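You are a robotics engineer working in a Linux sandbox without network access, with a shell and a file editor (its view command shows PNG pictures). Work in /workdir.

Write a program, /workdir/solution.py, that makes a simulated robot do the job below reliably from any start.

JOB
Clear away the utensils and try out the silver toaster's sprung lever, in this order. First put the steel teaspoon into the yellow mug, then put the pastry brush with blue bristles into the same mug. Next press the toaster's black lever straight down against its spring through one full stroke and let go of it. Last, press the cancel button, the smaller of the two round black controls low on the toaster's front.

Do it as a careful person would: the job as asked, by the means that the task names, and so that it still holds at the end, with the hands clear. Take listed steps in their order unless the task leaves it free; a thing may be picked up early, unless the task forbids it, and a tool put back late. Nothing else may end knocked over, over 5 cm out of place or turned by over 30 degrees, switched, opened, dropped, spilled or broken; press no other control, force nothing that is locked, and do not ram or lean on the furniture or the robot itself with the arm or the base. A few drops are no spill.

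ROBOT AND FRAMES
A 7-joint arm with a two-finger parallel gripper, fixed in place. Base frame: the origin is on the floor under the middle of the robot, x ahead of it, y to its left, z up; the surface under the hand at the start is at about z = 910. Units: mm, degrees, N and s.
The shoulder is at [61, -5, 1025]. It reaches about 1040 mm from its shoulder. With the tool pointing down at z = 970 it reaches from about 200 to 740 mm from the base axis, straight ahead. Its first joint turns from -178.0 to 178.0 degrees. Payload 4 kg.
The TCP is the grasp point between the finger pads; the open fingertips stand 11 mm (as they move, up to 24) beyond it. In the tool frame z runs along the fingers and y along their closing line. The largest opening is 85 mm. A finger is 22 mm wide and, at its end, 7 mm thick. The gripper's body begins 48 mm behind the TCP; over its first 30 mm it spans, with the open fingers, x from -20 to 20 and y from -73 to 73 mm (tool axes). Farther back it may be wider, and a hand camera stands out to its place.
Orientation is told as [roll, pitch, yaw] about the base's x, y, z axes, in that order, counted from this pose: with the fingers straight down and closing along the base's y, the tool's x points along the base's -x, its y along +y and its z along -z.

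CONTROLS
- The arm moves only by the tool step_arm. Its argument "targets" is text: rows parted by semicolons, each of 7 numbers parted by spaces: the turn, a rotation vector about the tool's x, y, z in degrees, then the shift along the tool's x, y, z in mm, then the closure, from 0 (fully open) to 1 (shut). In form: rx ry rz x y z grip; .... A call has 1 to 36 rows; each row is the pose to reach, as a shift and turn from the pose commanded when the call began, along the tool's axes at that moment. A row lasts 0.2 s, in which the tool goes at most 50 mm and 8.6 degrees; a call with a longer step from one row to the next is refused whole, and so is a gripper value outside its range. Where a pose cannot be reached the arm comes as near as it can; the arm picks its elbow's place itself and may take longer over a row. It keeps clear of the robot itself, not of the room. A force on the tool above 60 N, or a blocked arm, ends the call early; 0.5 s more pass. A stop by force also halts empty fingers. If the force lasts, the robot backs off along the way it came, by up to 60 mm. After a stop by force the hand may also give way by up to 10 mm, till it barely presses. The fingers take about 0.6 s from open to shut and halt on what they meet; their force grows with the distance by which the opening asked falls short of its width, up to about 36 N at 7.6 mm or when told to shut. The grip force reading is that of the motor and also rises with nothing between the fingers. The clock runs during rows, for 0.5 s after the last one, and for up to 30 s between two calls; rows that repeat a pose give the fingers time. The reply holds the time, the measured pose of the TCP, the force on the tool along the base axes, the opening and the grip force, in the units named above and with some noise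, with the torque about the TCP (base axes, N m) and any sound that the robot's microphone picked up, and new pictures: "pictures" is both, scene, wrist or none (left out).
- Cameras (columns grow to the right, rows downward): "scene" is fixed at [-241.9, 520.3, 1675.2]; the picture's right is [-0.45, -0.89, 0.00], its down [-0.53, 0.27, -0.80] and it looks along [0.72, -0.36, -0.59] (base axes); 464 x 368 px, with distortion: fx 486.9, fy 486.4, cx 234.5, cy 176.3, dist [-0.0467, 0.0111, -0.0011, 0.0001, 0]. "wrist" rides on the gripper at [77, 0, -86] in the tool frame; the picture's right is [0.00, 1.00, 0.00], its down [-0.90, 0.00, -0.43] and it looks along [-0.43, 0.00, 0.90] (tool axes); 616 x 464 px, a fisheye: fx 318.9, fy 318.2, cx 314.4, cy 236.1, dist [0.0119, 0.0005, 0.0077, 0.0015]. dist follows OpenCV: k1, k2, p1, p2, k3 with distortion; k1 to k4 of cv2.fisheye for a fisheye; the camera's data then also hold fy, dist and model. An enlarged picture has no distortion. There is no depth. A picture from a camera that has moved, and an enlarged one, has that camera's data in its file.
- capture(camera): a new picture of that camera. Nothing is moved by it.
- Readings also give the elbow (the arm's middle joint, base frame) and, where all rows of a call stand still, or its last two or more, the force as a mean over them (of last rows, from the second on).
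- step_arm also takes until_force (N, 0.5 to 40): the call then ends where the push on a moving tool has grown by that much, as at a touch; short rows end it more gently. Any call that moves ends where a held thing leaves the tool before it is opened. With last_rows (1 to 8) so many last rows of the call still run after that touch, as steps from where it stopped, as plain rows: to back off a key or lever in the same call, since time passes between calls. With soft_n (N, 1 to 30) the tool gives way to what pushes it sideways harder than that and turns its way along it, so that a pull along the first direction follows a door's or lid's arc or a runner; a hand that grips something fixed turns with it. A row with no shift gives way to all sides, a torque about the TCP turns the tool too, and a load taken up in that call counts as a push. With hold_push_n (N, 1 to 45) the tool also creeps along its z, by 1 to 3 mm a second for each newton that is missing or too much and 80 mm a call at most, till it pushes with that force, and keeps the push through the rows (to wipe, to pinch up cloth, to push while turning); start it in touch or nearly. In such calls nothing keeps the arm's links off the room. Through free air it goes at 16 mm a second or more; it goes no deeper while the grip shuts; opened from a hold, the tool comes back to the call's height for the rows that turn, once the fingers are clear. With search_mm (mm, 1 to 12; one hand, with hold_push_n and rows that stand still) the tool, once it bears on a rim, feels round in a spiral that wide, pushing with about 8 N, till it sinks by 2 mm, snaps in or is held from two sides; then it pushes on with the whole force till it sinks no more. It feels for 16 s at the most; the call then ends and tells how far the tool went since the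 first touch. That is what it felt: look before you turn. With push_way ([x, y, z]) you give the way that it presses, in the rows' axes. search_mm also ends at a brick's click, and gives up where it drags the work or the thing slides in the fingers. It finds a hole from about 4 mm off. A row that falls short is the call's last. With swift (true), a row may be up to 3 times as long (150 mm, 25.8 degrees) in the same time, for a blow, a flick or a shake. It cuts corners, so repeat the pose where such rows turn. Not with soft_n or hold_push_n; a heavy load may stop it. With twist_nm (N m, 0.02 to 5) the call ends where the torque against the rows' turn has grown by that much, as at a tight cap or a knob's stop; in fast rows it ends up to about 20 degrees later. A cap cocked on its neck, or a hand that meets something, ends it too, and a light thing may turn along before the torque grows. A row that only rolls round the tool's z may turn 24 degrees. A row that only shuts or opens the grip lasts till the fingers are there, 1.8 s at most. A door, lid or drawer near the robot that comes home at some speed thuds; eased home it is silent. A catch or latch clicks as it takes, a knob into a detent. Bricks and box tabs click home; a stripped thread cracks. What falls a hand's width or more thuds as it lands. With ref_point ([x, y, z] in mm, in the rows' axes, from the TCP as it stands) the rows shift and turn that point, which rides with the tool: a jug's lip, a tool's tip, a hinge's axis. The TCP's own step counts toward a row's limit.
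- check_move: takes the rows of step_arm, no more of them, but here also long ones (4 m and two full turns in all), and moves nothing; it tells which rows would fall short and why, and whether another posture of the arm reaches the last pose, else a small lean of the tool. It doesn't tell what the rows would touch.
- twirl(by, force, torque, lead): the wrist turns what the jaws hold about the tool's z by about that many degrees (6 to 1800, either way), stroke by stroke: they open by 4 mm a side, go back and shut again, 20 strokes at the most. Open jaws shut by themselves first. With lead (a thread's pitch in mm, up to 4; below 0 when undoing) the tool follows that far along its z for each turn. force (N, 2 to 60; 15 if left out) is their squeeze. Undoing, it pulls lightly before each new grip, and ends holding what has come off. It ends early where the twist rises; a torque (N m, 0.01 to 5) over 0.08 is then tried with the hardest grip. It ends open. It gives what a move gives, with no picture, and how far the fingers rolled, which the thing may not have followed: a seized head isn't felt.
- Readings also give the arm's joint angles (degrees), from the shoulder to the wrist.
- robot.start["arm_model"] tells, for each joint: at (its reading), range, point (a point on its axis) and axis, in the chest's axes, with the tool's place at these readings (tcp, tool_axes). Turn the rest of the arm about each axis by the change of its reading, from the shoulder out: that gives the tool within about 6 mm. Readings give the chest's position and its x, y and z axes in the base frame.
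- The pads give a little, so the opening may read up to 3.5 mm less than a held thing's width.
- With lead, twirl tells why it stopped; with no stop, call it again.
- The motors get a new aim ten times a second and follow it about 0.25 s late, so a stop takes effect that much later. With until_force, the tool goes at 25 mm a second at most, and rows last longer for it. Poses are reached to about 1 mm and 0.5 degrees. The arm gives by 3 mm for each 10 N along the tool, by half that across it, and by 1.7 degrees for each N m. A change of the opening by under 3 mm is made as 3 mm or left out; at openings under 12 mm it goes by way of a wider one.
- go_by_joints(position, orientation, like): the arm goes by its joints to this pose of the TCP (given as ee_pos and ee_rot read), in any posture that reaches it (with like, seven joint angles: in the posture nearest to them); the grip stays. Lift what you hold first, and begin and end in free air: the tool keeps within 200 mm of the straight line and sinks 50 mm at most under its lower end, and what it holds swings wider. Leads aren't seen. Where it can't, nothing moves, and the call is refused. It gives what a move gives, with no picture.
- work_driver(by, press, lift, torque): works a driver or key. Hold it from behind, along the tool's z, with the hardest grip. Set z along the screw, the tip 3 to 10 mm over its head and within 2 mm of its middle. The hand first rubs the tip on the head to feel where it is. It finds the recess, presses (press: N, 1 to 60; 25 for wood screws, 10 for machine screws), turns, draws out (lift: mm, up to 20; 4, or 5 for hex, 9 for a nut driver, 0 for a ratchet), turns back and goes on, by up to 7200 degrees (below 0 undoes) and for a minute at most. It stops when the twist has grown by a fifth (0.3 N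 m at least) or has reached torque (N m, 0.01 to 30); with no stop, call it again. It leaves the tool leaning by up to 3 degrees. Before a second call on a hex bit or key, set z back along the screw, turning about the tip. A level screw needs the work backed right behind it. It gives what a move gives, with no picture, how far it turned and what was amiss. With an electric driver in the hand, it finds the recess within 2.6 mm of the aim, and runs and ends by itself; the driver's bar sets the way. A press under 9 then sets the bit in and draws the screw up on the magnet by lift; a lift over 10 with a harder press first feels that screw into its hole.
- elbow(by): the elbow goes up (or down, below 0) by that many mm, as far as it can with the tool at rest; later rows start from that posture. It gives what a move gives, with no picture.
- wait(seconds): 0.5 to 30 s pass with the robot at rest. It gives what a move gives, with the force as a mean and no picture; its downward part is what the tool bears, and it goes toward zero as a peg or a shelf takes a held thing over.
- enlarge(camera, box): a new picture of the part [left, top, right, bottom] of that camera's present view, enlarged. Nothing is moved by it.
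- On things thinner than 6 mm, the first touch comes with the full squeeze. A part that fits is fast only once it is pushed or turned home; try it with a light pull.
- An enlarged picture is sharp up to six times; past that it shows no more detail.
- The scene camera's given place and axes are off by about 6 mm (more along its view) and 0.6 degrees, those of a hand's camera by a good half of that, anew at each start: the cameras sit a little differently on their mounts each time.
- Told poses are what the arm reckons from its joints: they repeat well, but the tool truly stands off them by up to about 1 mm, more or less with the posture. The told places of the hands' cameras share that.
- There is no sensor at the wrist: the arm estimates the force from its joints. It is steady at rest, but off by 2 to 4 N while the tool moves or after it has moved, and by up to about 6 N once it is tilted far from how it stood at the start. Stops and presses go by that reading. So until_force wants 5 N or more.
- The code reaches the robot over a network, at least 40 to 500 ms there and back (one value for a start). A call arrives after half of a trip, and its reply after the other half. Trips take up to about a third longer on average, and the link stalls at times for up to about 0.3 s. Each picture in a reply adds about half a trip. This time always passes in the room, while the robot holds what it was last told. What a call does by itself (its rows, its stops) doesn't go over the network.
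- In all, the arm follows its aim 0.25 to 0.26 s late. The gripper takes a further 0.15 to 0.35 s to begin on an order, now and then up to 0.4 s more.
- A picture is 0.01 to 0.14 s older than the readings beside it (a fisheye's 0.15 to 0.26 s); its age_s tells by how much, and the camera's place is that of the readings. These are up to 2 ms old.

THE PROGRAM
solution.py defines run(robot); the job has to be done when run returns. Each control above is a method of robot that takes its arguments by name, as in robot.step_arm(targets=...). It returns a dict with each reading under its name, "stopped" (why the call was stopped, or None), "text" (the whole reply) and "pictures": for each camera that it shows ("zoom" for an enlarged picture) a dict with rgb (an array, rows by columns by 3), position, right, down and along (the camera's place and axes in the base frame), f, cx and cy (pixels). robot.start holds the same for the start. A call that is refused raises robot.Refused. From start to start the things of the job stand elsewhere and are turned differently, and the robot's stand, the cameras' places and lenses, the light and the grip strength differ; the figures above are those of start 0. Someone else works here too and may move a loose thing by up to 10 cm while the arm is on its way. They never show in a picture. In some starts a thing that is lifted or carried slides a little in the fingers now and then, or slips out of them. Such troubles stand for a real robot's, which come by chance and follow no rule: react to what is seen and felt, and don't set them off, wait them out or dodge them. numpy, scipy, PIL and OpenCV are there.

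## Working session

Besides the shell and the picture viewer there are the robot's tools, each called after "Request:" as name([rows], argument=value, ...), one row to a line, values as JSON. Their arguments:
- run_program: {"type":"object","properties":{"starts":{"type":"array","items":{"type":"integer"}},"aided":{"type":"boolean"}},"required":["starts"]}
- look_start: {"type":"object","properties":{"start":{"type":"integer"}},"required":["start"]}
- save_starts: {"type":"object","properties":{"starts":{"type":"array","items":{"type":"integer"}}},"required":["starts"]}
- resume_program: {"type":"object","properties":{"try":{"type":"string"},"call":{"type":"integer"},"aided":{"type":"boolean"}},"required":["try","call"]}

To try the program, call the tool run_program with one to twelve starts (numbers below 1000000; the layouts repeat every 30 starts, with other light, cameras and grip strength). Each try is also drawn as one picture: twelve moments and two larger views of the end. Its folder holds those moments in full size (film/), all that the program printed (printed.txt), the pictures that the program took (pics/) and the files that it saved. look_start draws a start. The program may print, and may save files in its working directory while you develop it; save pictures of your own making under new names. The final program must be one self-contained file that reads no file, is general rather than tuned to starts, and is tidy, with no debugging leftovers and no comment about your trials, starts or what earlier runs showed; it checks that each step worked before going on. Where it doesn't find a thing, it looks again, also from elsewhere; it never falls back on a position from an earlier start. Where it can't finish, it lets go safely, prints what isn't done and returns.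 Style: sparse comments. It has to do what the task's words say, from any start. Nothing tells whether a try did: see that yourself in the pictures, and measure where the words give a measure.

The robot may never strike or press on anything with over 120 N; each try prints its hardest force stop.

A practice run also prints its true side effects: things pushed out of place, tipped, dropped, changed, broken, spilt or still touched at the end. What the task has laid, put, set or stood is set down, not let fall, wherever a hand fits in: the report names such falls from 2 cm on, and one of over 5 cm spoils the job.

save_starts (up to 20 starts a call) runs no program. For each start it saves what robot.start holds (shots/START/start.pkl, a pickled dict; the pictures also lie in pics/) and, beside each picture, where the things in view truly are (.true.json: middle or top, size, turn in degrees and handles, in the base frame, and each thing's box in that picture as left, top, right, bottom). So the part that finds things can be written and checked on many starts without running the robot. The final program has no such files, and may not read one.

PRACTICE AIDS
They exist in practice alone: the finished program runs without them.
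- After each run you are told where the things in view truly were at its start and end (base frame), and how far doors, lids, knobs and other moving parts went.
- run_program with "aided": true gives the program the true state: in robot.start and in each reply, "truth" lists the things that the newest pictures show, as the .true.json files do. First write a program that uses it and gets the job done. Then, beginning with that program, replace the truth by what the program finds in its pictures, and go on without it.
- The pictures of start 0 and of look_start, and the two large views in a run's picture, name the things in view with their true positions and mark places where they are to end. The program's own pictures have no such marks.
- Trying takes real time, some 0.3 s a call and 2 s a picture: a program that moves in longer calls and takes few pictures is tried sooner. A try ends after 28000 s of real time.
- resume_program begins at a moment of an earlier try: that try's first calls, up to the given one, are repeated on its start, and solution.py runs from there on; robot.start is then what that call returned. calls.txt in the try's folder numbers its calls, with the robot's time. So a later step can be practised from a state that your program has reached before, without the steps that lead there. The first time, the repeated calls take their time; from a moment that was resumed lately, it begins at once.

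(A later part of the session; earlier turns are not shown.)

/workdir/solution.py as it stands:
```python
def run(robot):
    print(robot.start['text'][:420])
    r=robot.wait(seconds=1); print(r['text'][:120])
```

View /workdir/view/a.png

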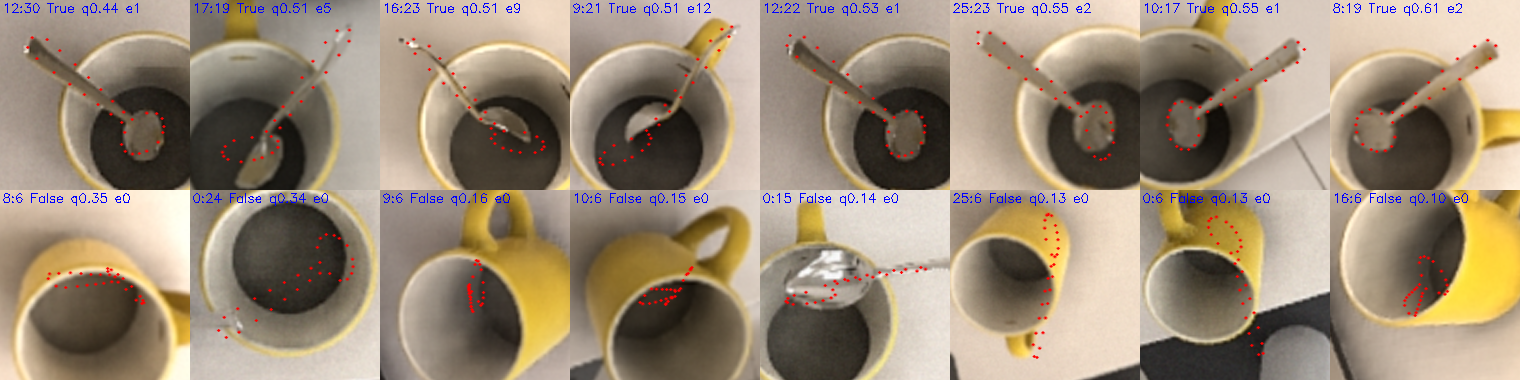

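```bash
cd /workdir/dev; wc -l *.py *.sh; cat mk.sh; cat p1_core.py
```

```text
    74 base.py
    20 dbg.py
   164 exp1.py
    28 exp2.py
    17 exp3.py
    32 geo.py
    52 lib.py
    15 mont.py
   609 p1_core.py
    33 p2_truth.py
   204 p3_plans.py
   304 p4_job.py
    68 p5_log.py
     9 pics.py
   159 s1_view.py
   167 s2_room.py
   191 s3_items.py
    76 sim.py
     6 t0.py
    19 t1.py
    21 t10.py
    25 t11.py
    13 t2.py
    11 t3.py
    16 t4.py
    12 t5.py
    12 t6.py
    27 t7.py
    12 t8.py
    31 t9.py
     7 tc.py
    21 vw.py
     8 mk.sh
  2463 total
#!/bin/bash
cd /workdir/dev
case $1 in
 aided) cat p1_core.py p2_truth.py p3_plans.py p4_job.py p5_log.py > ../solution.py;;
 dev) cat p1_core.py p2_sight.py p3_plans.py p4_job.py p5_log.py > ../solution.py;;
 final) cat p1_core.py p2_sight.py p3_plans.py p4_job.py > ../solution.py;;
esac
python -m py_compile ../solution.py; rm -rf ../__pycache__; wc -l ../solution.py
"""Puts a teaspoon and a pastry brush into a mug, then works a toaster's lever and cancel button.

A pose is (x, y, z, heading, tilt, bank): the hand camera's side of the tool faces `heading`,
and the fingers point away from straight down by `tilt` toward that side and `bank` to its left.
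"""
from contextlib import suppress
from copy import copy
from dataclasses import dataclass
from itertools import product

import cv2
import numpy as np
from scipy import ndimage, optimize
from scipy.spatial.transform import Rotation

UP = np.array([0.0, 0.0, 1.0])
NOMINAL_COUNTER = 910.0
MAX_OPENING = 85.0
FINGERTIP = 24.0
CAMERA = np.array([77.0, 0.0, -86.0])

MUG_RADIUS, MUG_BORE, MUG_HEIGHT, MUG_FLOOR = 39.0, 35.0, 95.0, 6.0
KETTLE_RADIUS, KETTLE_HEIGHT = 102.0, 245.0

# Toaster frame: x from its middle toward its back, y to the left, z up from the counter.
TOASTER_HALF = np.array([135.0, 85.0])
TOASTER_HEIGHT = 190.0
KNOB = np.array([-151.0, 0.0, 163.0])
KNOB_HALF = np.array([7.5, 15.5, 6.5])
LEVER_STROKE = 76.0
DIAL = np.array([-143.0, -30.0, 38.0])
BUTTON = np.array([-138.0, 30.0, 38.0])


@dataclass(frozen=True)
class Utensil:
    name: str
    profile: tuple  # distance from the head's tip, half width, height over the axis
    head_length: float
    handle_height: float
    holds: tuple  # from the head's tip to where the handle may be gripped, best first
    opening: float
    gripped: tuple  # openings that mean that it is held

    @property
    def length(self):
        return self.profile[-1][0]

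    def section(self, distance):
        """Half width and height over the axis at a distance from the tip."""
        stations, half_widths, heights = np.transpose(self.profile)
        return np.interp(distance, stations, half_widths), np.interp(distance, stations, heights)


SPOON = Utensil(
    name="teaspoon",
    profile=((1, 2, 5), (4, 6.5, 5), (9, 10.3, 5), (16, 13, 5), (24, 14, 5), (32, 13, 5), (39, 10, 5), (44, 5.5, 6),
             (50, 2.3, 7), (62, 2.3, 7), (82, 3, 4), (115, 4.2, 0), (133, 4.2, -3), (138, 3, -3.5), (140, 1, -3.5)),
    head_length=46.0, handle_height=5.0, holds=(112.0, 124.0, 88.0, 66.0), opening=32.0, gripped=(2.0, 14.0))
BRUSH = Utensil(
    name="pastry brush",
    profile=((0, 4, 2), (0.5, 16.5, 2), (57, 17.5, 3), (59, 12.3, 2), (100, 9.3, 2), (135, 8.3, 2), (198, 8.2, 2),
             (204, 5, 2), (206, 1.5, 2)),
    head_length=58.0, handle_height=5.5, holds=(132.0, 114.0, 155.0, 182.0, 85.0), opening=42.0, gripped=(6.0, 22.5))


class Failure(Exception):
    """A step of the job cannot be finished."""


class Blocked(Failure):
    """None of the ways to do something is clear and within reach."""


class Interrupted(Exception):
    """A move ended before its last pose."""


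# ---------------------------------------------------------------- geometry

def unit(v):
    return v / np.linalg.norm(v, axis=-1, keepdims=True)


def level(heading):
    a = np.radians(heading)
    return np.stack([np.cos(a), np.sin(a), np.zeros_like(a)], -1)


def bearing(v):
    return np.degrees(np.arctan2(v[1], v[0]))


def wrap(angle):
    return (angle + 180.0) % 360.0 - 180.0


def yaw_matrix(heading):
    return np.column_stack([level(heading), level(heading + 90.0), UP])


def tool_axes(pose):
    pose = np.asarray(pose, float)
    angles = pose[..., [3, 5, 4]].reshape(-1, 3) * [1, 1, -1]
    axes = Rotation.from_euler("ZXY", angles, degrees=True).as_matrix() * [1, -1, -1]
    return axes.reshape(pose.shape[:-1] + (3, 3))


def pose_with(point, target, heading, tilt, bank=0.0):
    """The pose that brings a point of the tool to the target."""
    pose = np.array([0.0, 0.0, 0.0, heading, tilt, bank])
    pose[:3] = target - tool_axes(pose) @ point
    return pose


def shifted(pose, by):
    return pose + np.r_[by, 0.0, 0.0, 0.0]


def subdivide(paths, steps):
    paths = np.asarray(paths, float)
    share = (np.arange(1, steps + 1) / steps)[:, None]
    between = paths[..., :-1, None, :] * (1 - share) + paths[..., 1:, None, :] * share
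    return between.reshape(paths.shape[:-2] + (-1, paths.shape[-1]))


def box_distance(points, half, corner=0.0):
    over = np.abs(points) - (np.asarray(half) - corner)
    return np.linalg.norm(np.maximum(over, 0), axis=-1) + np.minimum(over.max(-1), 0) - corner


def rounded_edge(side, top, radius=0.0):
    side, top = side + radius, top + radius
    return np.hypot(np.maximum(side, 0), np.maximum(top, 0)) + np.minimum(np.maximum(side, top), 0) - radius


def cylinder_distance(points, foot, radius, height):
    side = np.hypot(points[..., 0] - foot[0], points[..., 1] - foot[1]) - radius
    return rounded_edge(side, points[..., 2] - foot[2] - height)


def segment_distance(points, a, b):
    share = np.clip((points - a) @ (b - a) / ((b - a) @ (b - a)), 0, 1)
    return np.linalg.norm(points - a - share[..., None] * (b - a), axis=-1)


def beads(a, b, radius, spacing=1.3):
    """Spheres (x, y, z, radius) along a segment."""
    a, b = np.asarray(a, float), np.asarray(b, float)
    count = int(np.ceil(np.linalg.norm(b - a) / (spacing * radius))) + 1
    return np.column_stack([np.linspace(a, b, count), np.full(count, radius)])


def fingertip(opening):
    return FINGERTIP - 13.0 * (opening / MAX_OPENING) ** 4


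def finger_spheres(opening):
    half, tip = opening / 2, fingertip(opening)
    parts = []
    for side, edge in product((-1, 1), (-1, 1)):
        pad, back = (7.5 * edge, side * (half + 3.5)), (4.0 * edge, side * (half + 7.0))
        parts += [beads((*pad, tip - 3.5), (*pad, tip - 10), 3.5, 2.0),
                  beads((*back, tip - 14), (*back, tip - 32), 7.0)]
    return np.vstack(parts)


def hand_spheres(opening):
    half, tip = opening / 2, fingertip(opening)
    parts = [beads((0, 0, -118), (0, 0, -260), 40, 0.7), [[0, 0, -310, 58]],
             beads((-42, 0, -95), (-42, 0, -110), 19), [[85, 0, -99, 22], [55, 0, -115, 14]],
             beads((60, -32, -152), (60, 32, -152), 21)]
    for side in (-1, 1):
        knuckle = (0, side * (half + 20), tip - 50)
        parts += [[[0, side * (half + 8), tip - 50, 14]],
                  beads(knuckle, (0, side * (54 + 0.12 * opening), -62 - 0.3 * opening), 13),
                  beads((0, side * 22, -68), (0, side * 22, -92), 22)]
        parts += [[[edge * 10, side * (half + 8), tip - 62, 10]] for edge in (-1, 1)]
    return np.vstack(parts)


@dataclass
class Lie:
    """Where a utensil is: its head's tip and the direction from handle to head."""
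    tip: np.ndarray
    axis: np.ndarray

    def back(self, distance):
        return self.tip - distance * self.axis

    def moved_from(self, other, length):
        return max(np.linalg.norm(self.back(d) - other.back(d)) for d in (0.0, length))


@dataclass
class Held:
    """A utensil in the fingers; its lie is in the tool frame."""
    item: Utensil
    lie: Lie
    grip: object

    @property
    def suits_mug(self):
        hold = (self.lie.tip - FINGERTIP * UP) @ self.lie.axis
        return self.lie.axis[0] > 0.3 and self.lie.axis[2] > -0.1 and hold > MUG_HEIGHT + 3

    def spheres(self):
        item, lie = self.item, self.lie
        parts = [beads(lie.back(item.head_length), lie.back(item.length - 6), 6.0, 2.5)]
        for edge in (-1, 1):
            offset = np.array([0.0, edge * (item.section(24)[0] - 6), 0.0])
            parts.append(beads(lie.back(6) + offset, lie.back(item.head_length - 6) + offset, 6.0, 2.5))
        return np.vstack(parts)


class World:
    """What has been found so far, and how far points are from it."""

    def __init__(self):
        self.counter = NOMINAL_COUNTER
        self.toaster = None
        self.kettle = None
        self.kettle_handle = 0.0
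        self.mug = None
        self.mug_handle = 0.0
        self.lever_down = 0.0
        self.edges = {}
        self.lying = {}
        self.in_mug = {}

    def to_toaster(self, points):
        return (points - np.r_[self.toaster[:2], self.counter]) @ yaw_matrix(self.toaster[2])

    def from_toaster(self, points):
        return points @ yaw_matrix(self.toaster[2]).T + np.r_[self.toaster[:2], self.counter]

    def mug_foot(self):
        return np.r_[self.mug, self.counter]

    def inside_counter(self, points):
        gaps = [offset - points @ normal for normal, offset in self.edges.values()]
        return np.min(gaps, 0) if gaps else np.full(points.shape[:-1], 1e3)

    def distance(self, points, ignore=()):
        gaps = [np.full(points.shape[:-1], 1e3)]
        if "counter" not in ignore:
            gaps.append(points[..., 2] - self.counter)
        for name, overhang in (("back", 0.0), ("left", 130.0), ("right", 130.0)):
            if name in self.edges:
                normal, offset = self.edges[name]
                gaps.append(offset + overhang - points @ normal)
        if self.kettle is not None:
            foot = np.r_[self.kettle, self.counter]
            gaps.append(cylinder_distance(points, foot, KETTLE_RADIUS, KETTLE_HEIGHT))
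            handle = (points - foot) @ yaw_matrix(self.kettle_handle)
            gaps.append(box_distance(handle - [100, 0, 120], (55, 25, 120), 20.0))
        if self.toaster is not None:
            local = self.to_toaster(points)
            if "toaster" not in ignore:
                side = box_distance(local[..., :2], TOASTER_HALF, 32.0)
                gaps.append(rounded_edge(side, local[..., 2] - TOASTER_HEIGHT, 12.0))
                gaps.append(np.linalg.norm(local - DIAL - [5, 0, 0], axis=-1) - 15.0)
            if "knob" not in ignore:
                swept = UP * self.lever_down / 2
                gaps.append(box_distance(local - KNOB + swept, KNOB_HALF + swept, 3.0))
        if self.mug is not None and "mug" not in ignore:
            foot = self.mug_foot()
            gaps.append(cylinder_distance(points, foot, MUG_RADIUS, MUG_HEIGHT))
            handle = (points - foot) @ yaw_matrix(self.mug_handle)
            gaps.append(box_distance(handle - [56, 0, 52], (22, 9, 36), 8.0))
            for item, lie in self.in_mug.items():
                if item.name not in ignore:
                    gaps.append(segment_distance(points - foot, lie.tip, lie.back(item.length)) - 12.0)
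        for item, lie in self.lying.items():
            if item.name not in ignore:
                gaps.append(segment_distance(points, lie.tip, lie.back(item.length)) - 10.0)
        return np.min(gaps, 0)

    def clearance(self, poses, spheres, ignore=()):
        poses = np.asarray(poses, float)
        points = poses[..., None, :3] + spheres[:, :3] @ np.swapaxes(tool_axes(poses), -1, -2)
        return (self.distance(points, ignore) - spheres[:, 3]).min(-1)


# ---------------------------------------------------------------- the arm

def measured_axes(reading):
    return Rotation.from_euler("xyz", reading["ee_rot"], degrees=True).as_matrix() * [-1, 1, -1]


class Kinematics:
    """Predicts, for many tool paths at once, how the joints would follow them."""

    def __init__(self, start):
        model = start["arm_model"]
        chest = np.array(start["chest axes"], float)
        self.zero = np.array(model["at"], float)
        self.limit = np.array(model["range"], float)
        self.points = np.array(model["point"]) @ chest + start["chest position"]
        self.axes = unit(np.array(model["axis"]) @ chest)
        self.cross = np.array([np.cross(np.eye(3), axis) for axis in self.axes])
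        self.tcp = np.array(model["tcp"]) @ chest + start["chest position"]
        self.tool = Rotation.from_matrix((np.array(model["tool_axes"]) @ chest).T).as_matrix()

    def forward(self, joints):
        angle = np.radians(joints - self.zero)[..., None, None]
        turns = np.eye(3) + np.sin(angle) * self.cross + (1 - np.cos(angle)) * (self.cross @ self.cross)
        turn, shift = np.tile(np.eye(3), (len(joints), 1, 1)), np.zeros((len(joints), 3))
        points, axes = [], []
        for i in range(7):
            points.append(turn @ self.points[i] + shift)
            axes.append(turn @ self.axes[i])
            turn = turn @ turns[:, i]
            shift = points[-1] - turn @ self.points[i]
        return turn @ self.tcp + shift, turn @ self.tool, np.stack(points, 1), np.stack(axes, 1)

    def room(self, joints):
        return np.minimum(joints - self.limit[:, 0], self.limit[:, 1] - joints)

    def track(self, joints, paths, rounds=3):
        """Joint angles and the remaining miss (mm) at every pose of every path."""
        joints = np.broadcast_to(joints, (len(paths), 7)).astype(float)
        wanted = tool_axes(paths)
        history, misses = [], []
        for t in range(paths.shape[1]):
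            for k in range(rounds + 1):
                tcp, tool, points, axes = self.forward(joints)
                twist = Rotation.from_matrix(wanted[:, t] @ np.swapaxes(tool, 1, 2)).as_rotvec()
                error = np.hstack([(paths[:, t, :3] - tcp) / 300, twist])[..., None]
                if k == rounds:
                    break
                rows = np.concatenate([np.cross(axes, tcp[:, None] - points) / 300, axes], 2)
                jacobian = np.swapaxes(rows, 1, 2)
                inverse = rows @ np.linalg.inv(jacobian @ rows + 1e-3 * np.eye(6))
                crowding = np.clip(1 - self.room(joints) / 25, 0, 1)
                relief = (0.1 * (k == 0) * crowding * np.sign(self.limit.mean(1) - joints))[..., None]
                step = (relief + inverse @ (error - jacobian @ relief))[..., 0]
                step *= 0.35 / np.maximum(np.abs(step).max(1, keepdims=True), 0.35)
                joints = np.clip(joints + np.degrees(step), *self.limit.T)
            history.append(joints)
            misses.append(300 * np.linalg.norm(error[..., 0], axis=1))
        return np.stack(history, 1), np.stack(misses, 1)

    def elbow_and_wrist(self, joints):
        points = self.forward(joints.reshape(-1, 7))[2].reshape(joints.shape + (3,))
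        return points[..., 3, :], points[..., 5, :]

    def swing(self, joints):
        """How far the elbow stands beside the upright plane through shoulder and wrist."""
        elbow, wrist = self.elbow_and_wrist(joints)
        return np.abs(((elbow - self.points[1]) * unit(np.cross(UP, wrist - self.points[1]))).sum(-1))

    def strain(self, joints, misses):
        """Cost per pose for nearing joint limits, a straight wrist, a low elbow or a miss."""
        crowding = np.clip(1 - self.room(joints) / [30, 30, 30, 20, 30, 18, 50], 0, 1)
        straight = np.clip(1 - np.abs(joints[..., 5]) / 30, 0, 1)
        swing = np.clip(self.swing(joints) - 100, 0, None) / 150
        return 4 * (crowding ** 2).sum(-1) + 2 * straight ** 2 + swing ** 2 + np.clip(misses - 3, 0, 40) / 2


class Arm:
    def __init__(self, robot):
        self.robot = robot
        self.reading = robot.start
        self.kinematics = Kinematics(robot.start)
        self.grip = 1 - min(self.width / MAX_OPENING, 1.0)
        self.pose = self.measured_pose(0.0)

    @property
    def position(self):
        return np.array(self.reading["ee_pos"], float)

    @property
    def joints(self):
        return np.array(self.reading["joint angles"], float)

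    @property
    def width(self):
        return self.reading["grip_width"]

    @property
    def force(self):
        return np.array(self.reading.get("mean force", self.reading["contact_force"]), float)

    def measured_pose(self, near_heading):
        turn = Rotation.from_matrix(measured_axes(self.reading) * [1, -1, -1])
        heading, bank, tilt = turn.as_euler("ZXY", degrees=True)
        return np.r_[self.position, near_heading + wrap(heading - near_heading), -tilt, bank]

    def to_base(self, lie):
        axes = measured_axes(self.reading)
        return Lie(self.position + axes @ lie.tip, axes @ lie.axis)

    def rows(self, poses):
        axes = measured_axes(self.reading)
        turns = Rotation.from_matrix(axes.T @ tool_axes(poses)).as_rotvec(degrees=True)
        for before, turn in zip(turns, turns[1:]):
            if np.linalg.norm(turn - before) > 180:
                turn -= 360 * unit(turn)
        table = np.column_stack([turns, (poses[:, :3] - self.position) @ axes, np.full(len(poses), self.grip)])
        return "; ".join(" ".join(f"{value:.3f}" for value in row) for row in table)

    def steps(self, waypoints, mm, degrees):
        poses, last = [], np.r_[self.position, self.pose[3:]]
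        turns = 360 * np.round((last[3] - waypoints[0][3]) / 360)
        for pose in waypoints:
            pose = pose + [0, 0, 0, turns, 0, 0]
            change = pose - last
            turn = np.linalg.norm(change[3:]) * (1.2 if last[5] or pose[5] else 1.0)
            count = int(np.ceil(max(np.linalg.norm(change[:3]) / mm, turn / degrees, 1)))
            poses.append(subdivide([last, pose], count))
            last = pose
        return np.vstack(poses)

    def can_follow(self, waypoints):
        for mm, degrees in ((120, 30), (250, 60)):
            poses = self.steps(waypoints, mm, degrees)
            if len(poses) <= 36:
                break
        with suppress(self.robot.Refused):
            return "would fall short" not in self.robot.check_move(targets=self.rows(poses[:36]))
        return False

    def send(self, poses, **options):
        self.reading = self.robot.step_arm(targets=self.rows(poses), **options)
        turns = Rotation.from_matrix(measured_axes(self.reading).T @ tool_axes(poses)).magnitude()
        misses = np.linalg.norm(poses[:, :3] - self.position, axis=1) + 200 * turns
        arrived = not self.reading["stopped"] and misses[-1] < 14
        self.pose = poses[-1].copy() if arrived else self.measured_pose(poses[misses.argmin(), 3])
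        return arrived

    def move(self, *waypoints, mm=35.0, degrees=6.5):
        poses = self.steps(waypoints, mm, degrees)
        for part in np.array_split(poses, int(np.ceil(len(poses) / 26))):
            if not self.send(part):
                raise Interrupted(self.reading["stopped"] or "the arm fell short")

    def feel(self, pose, newtons, mm):
        """Moves toward the pose until something pushes back; tells whether it did."""
        poses = self.steps([pose], mm, 3.0)
        for part in np.array_split(poses, int(np.ceil(len(poses) / 36))):
            if not self.send(part, until_force=newtons):
                return True
        return False

    def rest(self, rows, **options):
        self.reading = self.robot.step_arm(targets="; ".join([f"0 0 0 0 0 0 {self.grip:.4f}"] * rows), **options)

    def open_to(self, opening):
        grip = 1 - opening / MAX_OPENING
        if grip != self.grip:
            self.grip = grip
            self.rest(4)

    def rise_to(self, height):
        with suppress(Interrupted):
            self.move(shifted(self.pose, max(height - self.pose[2], 0) * UP))

    def change_posture(self, pose):
        angles = Rotation.from_matrix(tool_axes(pose) * [-1, 1, -1]).as_euler("xyz", degrees=True)
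        easy = [float(bearing(pose)), 12, 0, 62, 0, 95, 0]
        with suppress(self.robot.Refused):
            self.reading = self.robot.go_by_joints(position=pose[:3].tolist(), orientation=angles.tolist(), like=easy)
            self.pose = self.measured_pose(pose[3])

    def raise_elbow(self):
        if self.kinematics.swing(self.joints) > 70:
            with suppress(self.robot.Refused):
                self.reading = self.robot.elbow(by=300)


# ---------------------------------------------------------------- routes

PROHIBITIVE = 50.0


@dataclass
class Plan:
    """Poses to pass once the first of them is reached, and how poor a choice they are."""
    poses: list
    cost: float = 0.0
    choice: object = None


def tightness(gap, wanted):
    """Cost of a clearance: none from the wanted one on, prohibitive near contact."""
    return 4 * np.clip(1 - gap / wanted, 0, None) ** 2 + PROHIBITIVE * (gap < 0.2 * wanted)


class Planner:
    def __init__(self, arm, world):
        self.arm, self.world = arm, world
        self.random = np.random.default_rng(0)

    def effort(self, joints, paths):
        """What each pose of each path asks of the arm, and by how much the tool would miss it."""
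        kinematics = self.arm.kinematics
        joints, misses = kinematics.track(joints, paths)
        elbow, wrist = kinematics.elbow_and_wrist(joints)
        forearm = np.stack([elbow, (elbow + wrist) / 2, (elbow + 3 * wrist) / 4], -2)
        gap = self.world.distance(forearm).min(-1) - 60
        return kinematics.strain(joints, misses) + tightness(gap, 60), misses

    def rank(self, plans):
        """Adds what each plan asks of the arm, and sorts by cost."""
        plans = sorted((plan for plan in plans if plan.cost < PROHIBITIVE), key=lambda plan: plan.cost)[:200]
        if not plans:
            return []
        shoulder = self.arm.kinematics.points[1]
        paths = np.array([plan.poses for plan in plans])
        first = paths[:, 0]
        facing = bearing((first[:, :3] - shoulder).T)
        home = np.column_stack([shoulder + 400 * level(facing) + 125 * UP, facing, np.zeros((len(first), 2))])
        seed = np.tile([0.0, 13, 0, 78, 0, 89, 0], (len(first), 1))
        seed[:, 0] = facing
        best = np.full(len(plans), np.inf)
        offset = wrap(first[:, 3] - facing)
        for turn in (offset, offset - 360 * np.sign(offset)):
            turned = paths.copy()
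            turned[..., 3] += (facing + turn - first[:, 3])[:, None]
            lead = subdivide(np.stack([home, turned[:, 0]], 1), 12)
            effort = self.effort(seed, np.concatenate([lead, subdivide(turned, 2)], 1))[0]
            best = np.minimum(best, effort[:, 11:].max(1))
        ranked = [Plan(plan.poses, plan.cost + effort, plan.choice) for plan, effort in zip(plans, best)]
        return sorted((plan for plan in ranked if plan.cost < PROHIBITIVE), key=lambda plan: plan.cost)

    def candidates(self, start, goal, count):
        """Routes of six poses: up, across by two free points, and down."""
        draw, shoulder = self.random, self.arm.kinematics.points[1]
        routes = np.tile(subdivide([start, goal], 3)[[0, 0, 0, 1, 2, 2]], (count, 1, 1))
        routes[:, :2] = start
        outward = routes[:, 2:4, :2] - shoulder[:2]
        radius = np.linalg.norm(outward, axis=-1, keepdims=True)
        widened = np.maximum(radius, draw.uniform(200, 520, (count, 1, 1)))
        spread = draw.uniform(0, 1, (count, 1)) ** 1.5
        detour = draw.normal(0, 100, (count, 1, 2)) + draw.normal(0, 60, (count, 2, 2))
        routes[1:, 2:4, :2] = (shoulder[:2] + outward * widened / radius + spread[..., None] * detour)[1:]
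        low = min(start[2], goal[2])
        height = draw.uniform(low, max(low + 40, self.world.counter + 340), (count, 1))
        height[0] = spread[0] = 0
        routes[:, 2:4, 2] = np.maximum(routes[:, 2:4, 2] - 60 * spread, height)
        for end in (1, 4):
            routes[:, end, 2] += np.maximum(height[:, 0] - routes[:, end, 2], 0) * draw.uniform(0, 1.5, count).clip(0, 1)
        share = np.sort(np.clip([1 / 3, 2 / 3] + spread * draw.normal(0, 0.3, (count, 2)), 0, 1))
        routes[:, 2:4, 3] = start[3] + share * (goal[3] - start[3])
        upright = routes[:, 2:4, 4] * draw.uniform(0, 1, (count, 1))
        routes[:, 2:4, 4] += spread * (draw.normal(0, 15, (count, 1)) - upright)
        return routes

    def route_cost(self, routes, spheres, load):
        world = self.world
        poses = np.concatenate([routes[:, :1], subdivide(routes, 6)], 1)
        gap = world.clearance(poses, spheres)
        strides = np.linalg.norm(np.diff(poses, axis=1, prepend=poses[:, :1]) * [1, 1, 1, 2, 2, 2], axis=2)
        travel = np.cumsum(strides, 1)
        # Near either end no more room is asked for than that end itself has.
        wanted = np.minimum(gap[:, :1] + 0.2 * travel, gap[:, -1:] + 0.2 * (travel[:, -1:] - travel))
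        shortfall = (np.minimum(wanted, 45.0) - gap).clip(0)
        intrusion = (np.minimum(wanted - 3, 14.0) - gap).clip(0).max(1)
        lowest = poses[..., :3] + tool_axes(poses) @ (FINGERTIP * UP if load is None else load)
        height = lowest[..., 2] - world.counter
        risk = np.ones_like(height)
        if world.mug is not None:
            beside_mug = np.linalg.norm(lowest[..., :2] - world.mug, axis=-1) < 200
            risk += 3.0 * beside_mug * (height < MUG_HEIGHT + 25 + 50 * len(world.in_mug))
        if load is not None:
            risk += height / 100 + 3 * np.clip(1 - world.inside_counter(lowest) / 130, 0, 3)
            risk += 2.0 * (box_distance(world.to_toaster(lowest)[..., :2], TOASTER_HALF) < 40)
        return (risk * strides).sum(1) / 600 + (shortfall.max(1) / 15) ** 2 + PROHIBITIVE * (intrusion > 0)

    def routes(self, plan, spheres, load, rounds):
        """Clear routes through the plan that the joints should manage, best first, with their costs."""
        start, poses = self.arm.pose, np.array(plan.poses)
        turn = wrap(poses[0, 3] - start[3])
        changes = [c for c in (turn, turn - 360 * np.sign(turn)) if abs(self.arm.joints[6] + c) < 300] or [turn]
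        goals = [np.r_[poses[0, :3], start[3] + change, poses[0, 4:]] for change in changes]
        fresh = np.vstack([self.candidates(start, goal, 40 * rounds) for goal in goals])
        best = []
        for _ in range(rounds):
            cost = self.route_cost(fresh, spheres, load)
            keep = np.argsort(cost)[:60]
            paths = np.concatenate([fresh[keep], fresh[keep, -1:] + poses[1:] - poses[0]], 1)
            effort, misses = self.effort(self.arm.joints, subdivide(paths, 4))
            cost = cost[keep] + 0.5 * effort[:, 4:].max(1) + effort[:, 19:].max(1) + PROHIBITIVE * (misses.max(1) > 20)
            best = sorted(best + list(zip(cost, paths)), key=lambda option: option[0])[:6]
            fresh = np.repeat([path[:6] for _, path in best], 12, 0)
            jitter = self.random.normal(0, 1, fresh.shape) * [35, 35, 30, 14, 9, 0]
            fresh[:, 1:5] += (jitter * self.random.uniform(0, 1, (len(fresh), 6, 1)) ** 2)[:, 1:5]
        return [option for option in best if option[0] < PROHIBITIVE]

    def reach(self, plans, held=None):
        """Takes the arm to the first pose of the best plan that it can carry out; None if there is none."""
        arm = self.arm
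        spheres = np.vstack([hand_spheres(arm.width), finger_spheres(arm.width)[::2]])
        load, speed = None, dict(mm=35.0, degrees=6.5)
        if held is not None:
            spheres = np.vstack([spheres, held.spheres()])
            load, speed = held.lie.back(held.item.length / 2), dict(mm=22.0, degrees=5.0)
        ranked = self.rank(plans)
        if ranked:
            arm.raise_elbow()
        for rounds, group in ((2, ranked[:2]), (3, ranked[2:6]), (6, ranked[:16:3])):
            options = [(plan.cost + 0.5 * cost, path, plan)
                       for plan in group for cost, path in self.routes(plan, spheres, load, rounds)[:3]]
            for _, path, plan in sorted(options, key=lambda option: option[0]):
                if arm.can_follow(path[1:]):
                    arm.move(*path[1:6], **speed)
                    return Plan(list(path[5:]), plan.cost, plan.choice)
        return None
```

```bash
cd /workdir/dev; cat p3_plans.py
```

```text
# ---------------------------------------------------------------- ways to do each step

@dataclass(frozen=True)
class Grip:
    """How a lying utensil is taken: `offset` puts the hand beside it, `flipped` the camera over its handle."""
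    hold: float
    tilt: float
    bank: float = 0.0
    offset: float = 0.0
    flipped: bool = False

    @property
    def suits_mug(self):
        return not self.flipped and self.tilt > 0 and self.hold > MUG_HEIGHT + 8

    def opening(self, item):
        return item.opening + 1.4 * abs(self.offset) - 0.4 * abs(self.bank)

    def lie(self, item):
        """The gripped utensil in the tool frame."""
        slope = np.radians(self.tilt)
        across = -np.clip(self.tilt / 5, -5, 5)
        depth = (item.handle_height - (11 - abs(across)) * abs(np.sin(slope))) / np.cos(slope)
        axis = np.array([np.cos(slope), 0.0, np.sin(slope)]) * (-1 if self.flipped else 1)
        return Lie(np.array([across, 0.0, FINGERTIP - depth]) + self.hold * axis, axis)

    def pose(self, item, lie):
        """The pose in which the fingertips just touch what the utensil lies on."""
        heading = bearing(lie.axis) + 180 * self.flipped
        rise = (self.opening(item) / 2 + 7) * abs(np.sin(np.radians(self.bank)))
        target = lie.back(self.hold) + self.offset * level(heading + 90) + rise * UP
        return pose_with(self.lie(item).back(self.hold), target, heading, self.tilt, self.bank)


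def grip_room(world, item, grip, pose):
    """Clearance of the hand on its last way down to the pose."""
    line = subdivide([shifted(pose, 100 * UP), pose], 5)
    ignore = (item.name, "counter") + (("toaster",) if pose[2] > world.counter + TOASTER_HEIGHT else ())
    return min(world.clearance(line, hand_spheres(grip.opening(item)), ignore[:2]).min(),
               world.clearance(line, finger_spheres(grip.opening(item)), ignore).min() + 2)


def grasp_plans(world, item, failed=()):
    lie, plans = world.lying[item], []
    sidesteps = [(0, 0)] + [(side * offset, -side * bank) for side in (-1, 1)
                            for offset, bank in ((7, 0), (13, 0), (13, 7), (7, 14), (0, 22))]
    tilts = (25, 17, 33, 9, 2, -12, -25, -38)
    for (order, hold), tilt, (offset, bank), flipped in product(enumerate(item.holds), tilts, sidesteps, (False, True)):
        grip = Grip(hold, tilt, bank, offset, flipped)
        cost = 0.4 * order + abs(offset) / 14 + abs(bank) / 6 + 1.5 * failed.count(grip)
        cost += abs(tilt - 25) / 14 if grip.suits_mug else 5 + abs(abs(tilt) - 20) / 30 + flipped / 2
        plans.append(Plan([], cost, grip))
    plans.sort(key=lambda plan: plan.cost)
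    clear = []
    for plan in plans:
        pose = plan.choice.pose(item, lie)
        plan.poses = [shifted(pose, 90 * UP), pose]
        plan.cost += tightness(grip_room(world, item, plan.choice, pose), 24)
        if plan.cost < PROHIBITIVE:
            clear.append(plan)
        if sum(not other.choice.suits_mug for other in clear) >= 80:
            break
    return clear


def set_down_plans(world, held, near):
    """Free places on the counter, best where the usual grip will fit afterwards."""
    item, plans = held.item, []
    usual = Grip(item.holds[0], 25)
    grip = Grip(held.grip.hold, held.grip.tilt, held.grip.bank, 0.0, held.grip.flipped)
    for distance, way, heading in product((0, 60, 120, 200), range(0, 360, 45), range(0, 360, 30)):
        middle = np.r_[near[:2], world.counter + item.handle_height] + distance * level(way)
        lie = Lie(middle + item.length / 2 * level(heading), level(heading))
        outline = np.array([lie.back(d) for d in np.linspace(0, item.length, 6)])
        room = min(world.distance(outline, ("counter",)).min(), world.inside_counter(outline).min())
        if room < 35 or (distance == 0 and way):
            continue
        pose = grip.pose(item, lie)
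        cost = distance / 150 + abs(wrap(heading - bearing(middle))) / 90 + tightness(room, 90)
        cost += tightness(grip_room(world, item, grip, pose), 30)
        cost += tightness(grip_room(world, item, usual, usual.pose(item, lie)), 40)
        plans.append(Plan([shifted(pose, 45 * UP), pose], cost, lie))
    return plans


def mug_poses(world, held, heading, view_tilt):
    """Over the mug with a view of it, turning, over its mouth, in its mouth, on its floor, and drawn back."""
    foot, out, tip = world.mug_foot(), level(heading), held.lie.tip
    pitch = np.degrees(np.arctan2(held.lie.axis[0], held.lie.axis[2]))
    lean = np.clip(pitch - 52, 15, 22)
    extra = 45 if world.in_mug else 0
    ahead = 14 if held.item is BRUSH else lean - 18
    depth = tip[2] + 45 + extra
    in_view = np.array([CAMERA[0] - 0.3 * (depth - CAMERA[2]), 0, depth]) - view_tilt * np.array([0.8, 0, 0.6])
    view = pose_with(in_view, foot + MUG_HEIGHT * UP, heading, view_tilt)
    over = foot + (MUG_HEIGHT + 30 + extra) * UP + 0.6 * ahead * out
    tilt = lean - pitch
    turning = pose_with(tip, (view[:3] + tool_axes(view) @ tip + over) / 2, heading, (view_tilt + tilt - 6) / 2)
    entry = pose_with(tip, over, heading, tilt - 6)
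    mouth = pose_with(tip, foot + (MUG_HEIGHT - 15) * UP + 0.7 * ahead * out, heading, tilt - 6)
    floor = pose_with(tip, foot + MUG_FLOOR * UP + ahead * out, heading, tilt)
    return [view, turning, entry, mouth, floor, shifted(floor, 15 * UP - 60 * tool_axes(floor)[:, 2])]


def mug_plans(world, held):
    plans = []
    for heading, view_tilt in product(range(0, 360, 10), (0, -25)):
        poses = mug_poses(world, held, heading, view_tilt)
        line = subdivide(poses, 3)
        gap = min(world.clearance(line, hand_spheres(held.item.opening), (SPOON.name,)).min(),
                  world.clearance(line[:6], held.spheres()).min() + 8)
        cost = tightness(gap, 28) - view_tilt / 40
        for lie in world.in_mug.values():
            cost += 1.5 * (1 - unit(lie.axis[:2]) @ level(heading)[:2])
        plans.append(Plan(poses, cost, (heading, view_tilt)))
    return plans


def leading_point(axes, way):
    """The part of the shut fingertips that is foremost along a way, and how far it reaches."""
    corners = np.array([[x, y, FINGERTIP] for x in (-11.0, 11.0) for y in (-6.5, 6.5)])
    reach = corners @ axes.T @ way
    weights = np.exp((reach - reach.max()) / 1.5)
    return weights @ corners / weights.sum(), reach.max()


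def facing_toaster(world, swivel, tilt):
    return world.toaster[2] + swivel + (180 if tilt < 0 else 0)


def lever_poses(world, swivel, tilt):
    """Over the knob, on it, and at the end of its stroke."""
    heading, inward = facing_toaster(world, swivel, tilt), level(world.toaster[2])
    axes, middle = tool_axes([0, 0, 0, heading, tilt, 0]), FINGERTIP * UP
    ahead = leading_point(axes, inward)[1] - axes @ middle @ inward
    above = KNOB + [0, 0, KNOB_HALF[2]]
    above[0] = -TOASTER_HALF[0] - 6 - ahead
    top = pose_with(middle, world.from_toaster(above), heading, tilt)
    return [shifted(top, 35 * UP), top, shifted(top, -LEVER_STROKE * UP)]


def lever_plans(world):
    plans = []
    for swivel, tilt in product((0, -20, 20, -40, 40, -55, 55), (-15, -22, -30, -38, 45, 52)):
        poses = lever_poses(world, swivel, tilt)
        gap = world.clearance(subdivide(poses, 3), hand_spheres(0), ("knob",)).min()
        cost = abs(swivel) / 30 + (abs(tilt) - 15) / 15 + tightness(gap, 16)
        plans.append(Plan(poses, cost, (swivel, tilt)))
    return plans


def button_poses(world, swivel, tilt):
    """Well before the button, close to it, and with it pressed home."""
    heading, inward = facing_toaster(world, swivel, tilt), level(world.toaster[2])
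    axes = tool_axes([0, 0, 0, heading, tilt, 0])
    touching = pose_with(leading_point(axes, inward)[0], world.from_toaster(BUTTON), heading, tilt)
    return [shifted(touching, -25 * inward - 30 * axes[:, 2]), shifted(touching, -10 * inward),
            shifted(touching, 2 * inward)]


def button_plans(world):
    plans = []
    for swivel, tilt in product((0, -15, 15, -30, -45, -60), (-32, -40, -48, -56, -64, 48, 56, 64, 72)):
        poses = button_poses(world, swivel, tilt)
        line = subdivide(poses, 3)
        gap = min(world.clearance(line, hand_spheres(0)).min(),
                  world.clearance(line, finger_spheres(0), ("toaster",)).min())
        cost = abs(swivel) / 30 + abs(abs(tilt) - 56) / 15 + tightness(gap, 18)
        plans.append(Plan(poses, cost, (swivel, tilt)))
    return plans


def view_plans(world, target, distance):
    """Poses from which the hand camera looks down on the target."""
    plans, facing = [], bearing(target)
    for swivel, tilt, farther in product(range(-120, 121, 30), (10, 25, 40), (0, 60, 130)):
        point = CAMERA + (distance + farther) * np.array([-0.25, 0.0, 0.97])
        pose = pose_with(point, target, facing + swivel, tilt)
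        gap = world.clearance(pose, hand_spheres(MAX_OPENING))
        cost = abs(swivel) / 90 + abs(tilt - 18) / 20 + farther / 70 + tightness(gap, 60)
        plans.append(Plan([pose, pose], cost))
    return plans


def front_view_plans(world):
    """Poses from which the hand camera sees the toaster's front and top."""
    plans, target = [], world.from_toaster(KNOB - 45 * UP)
    for swivel, tilt, distance in product((0, -25, 25, -50), (45, 55, 65, -15, -28), (250, 310)):
        point = CAMERA + distance * np.array([-0.17, 0.0, 0.985])
        pose = pose_with(point, target, facing_toaster(world, swivel, tilt), tilt)
        gap = world.clearance(pose, hand_spheres(0))
        cost = abs(swivel) / 40 + abs(abs(tilt - 10) - 40) / 25 + (distance - 250) / 100 + tightness(gap, 50)
        plans.append(Plan([pose, pose], cost))
    return plans


def lookouts(shoulder, counter):
    """Poses high over the counter from which all of it can be seen."""
    far = [(azimuth, 500, 340, 22) for azimuth in (-55, -20, 15, 48)]
    near = [(azimuth, 380, 315, 4) for azimuth in (48, 15, -20, -55)]
    return [np.r_[(shoulder + radius * level(azimuth))[:2], counter + height, azimuth, tilt, 0.0]
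            for azimuth, radius, height, tilt in far + near]
```

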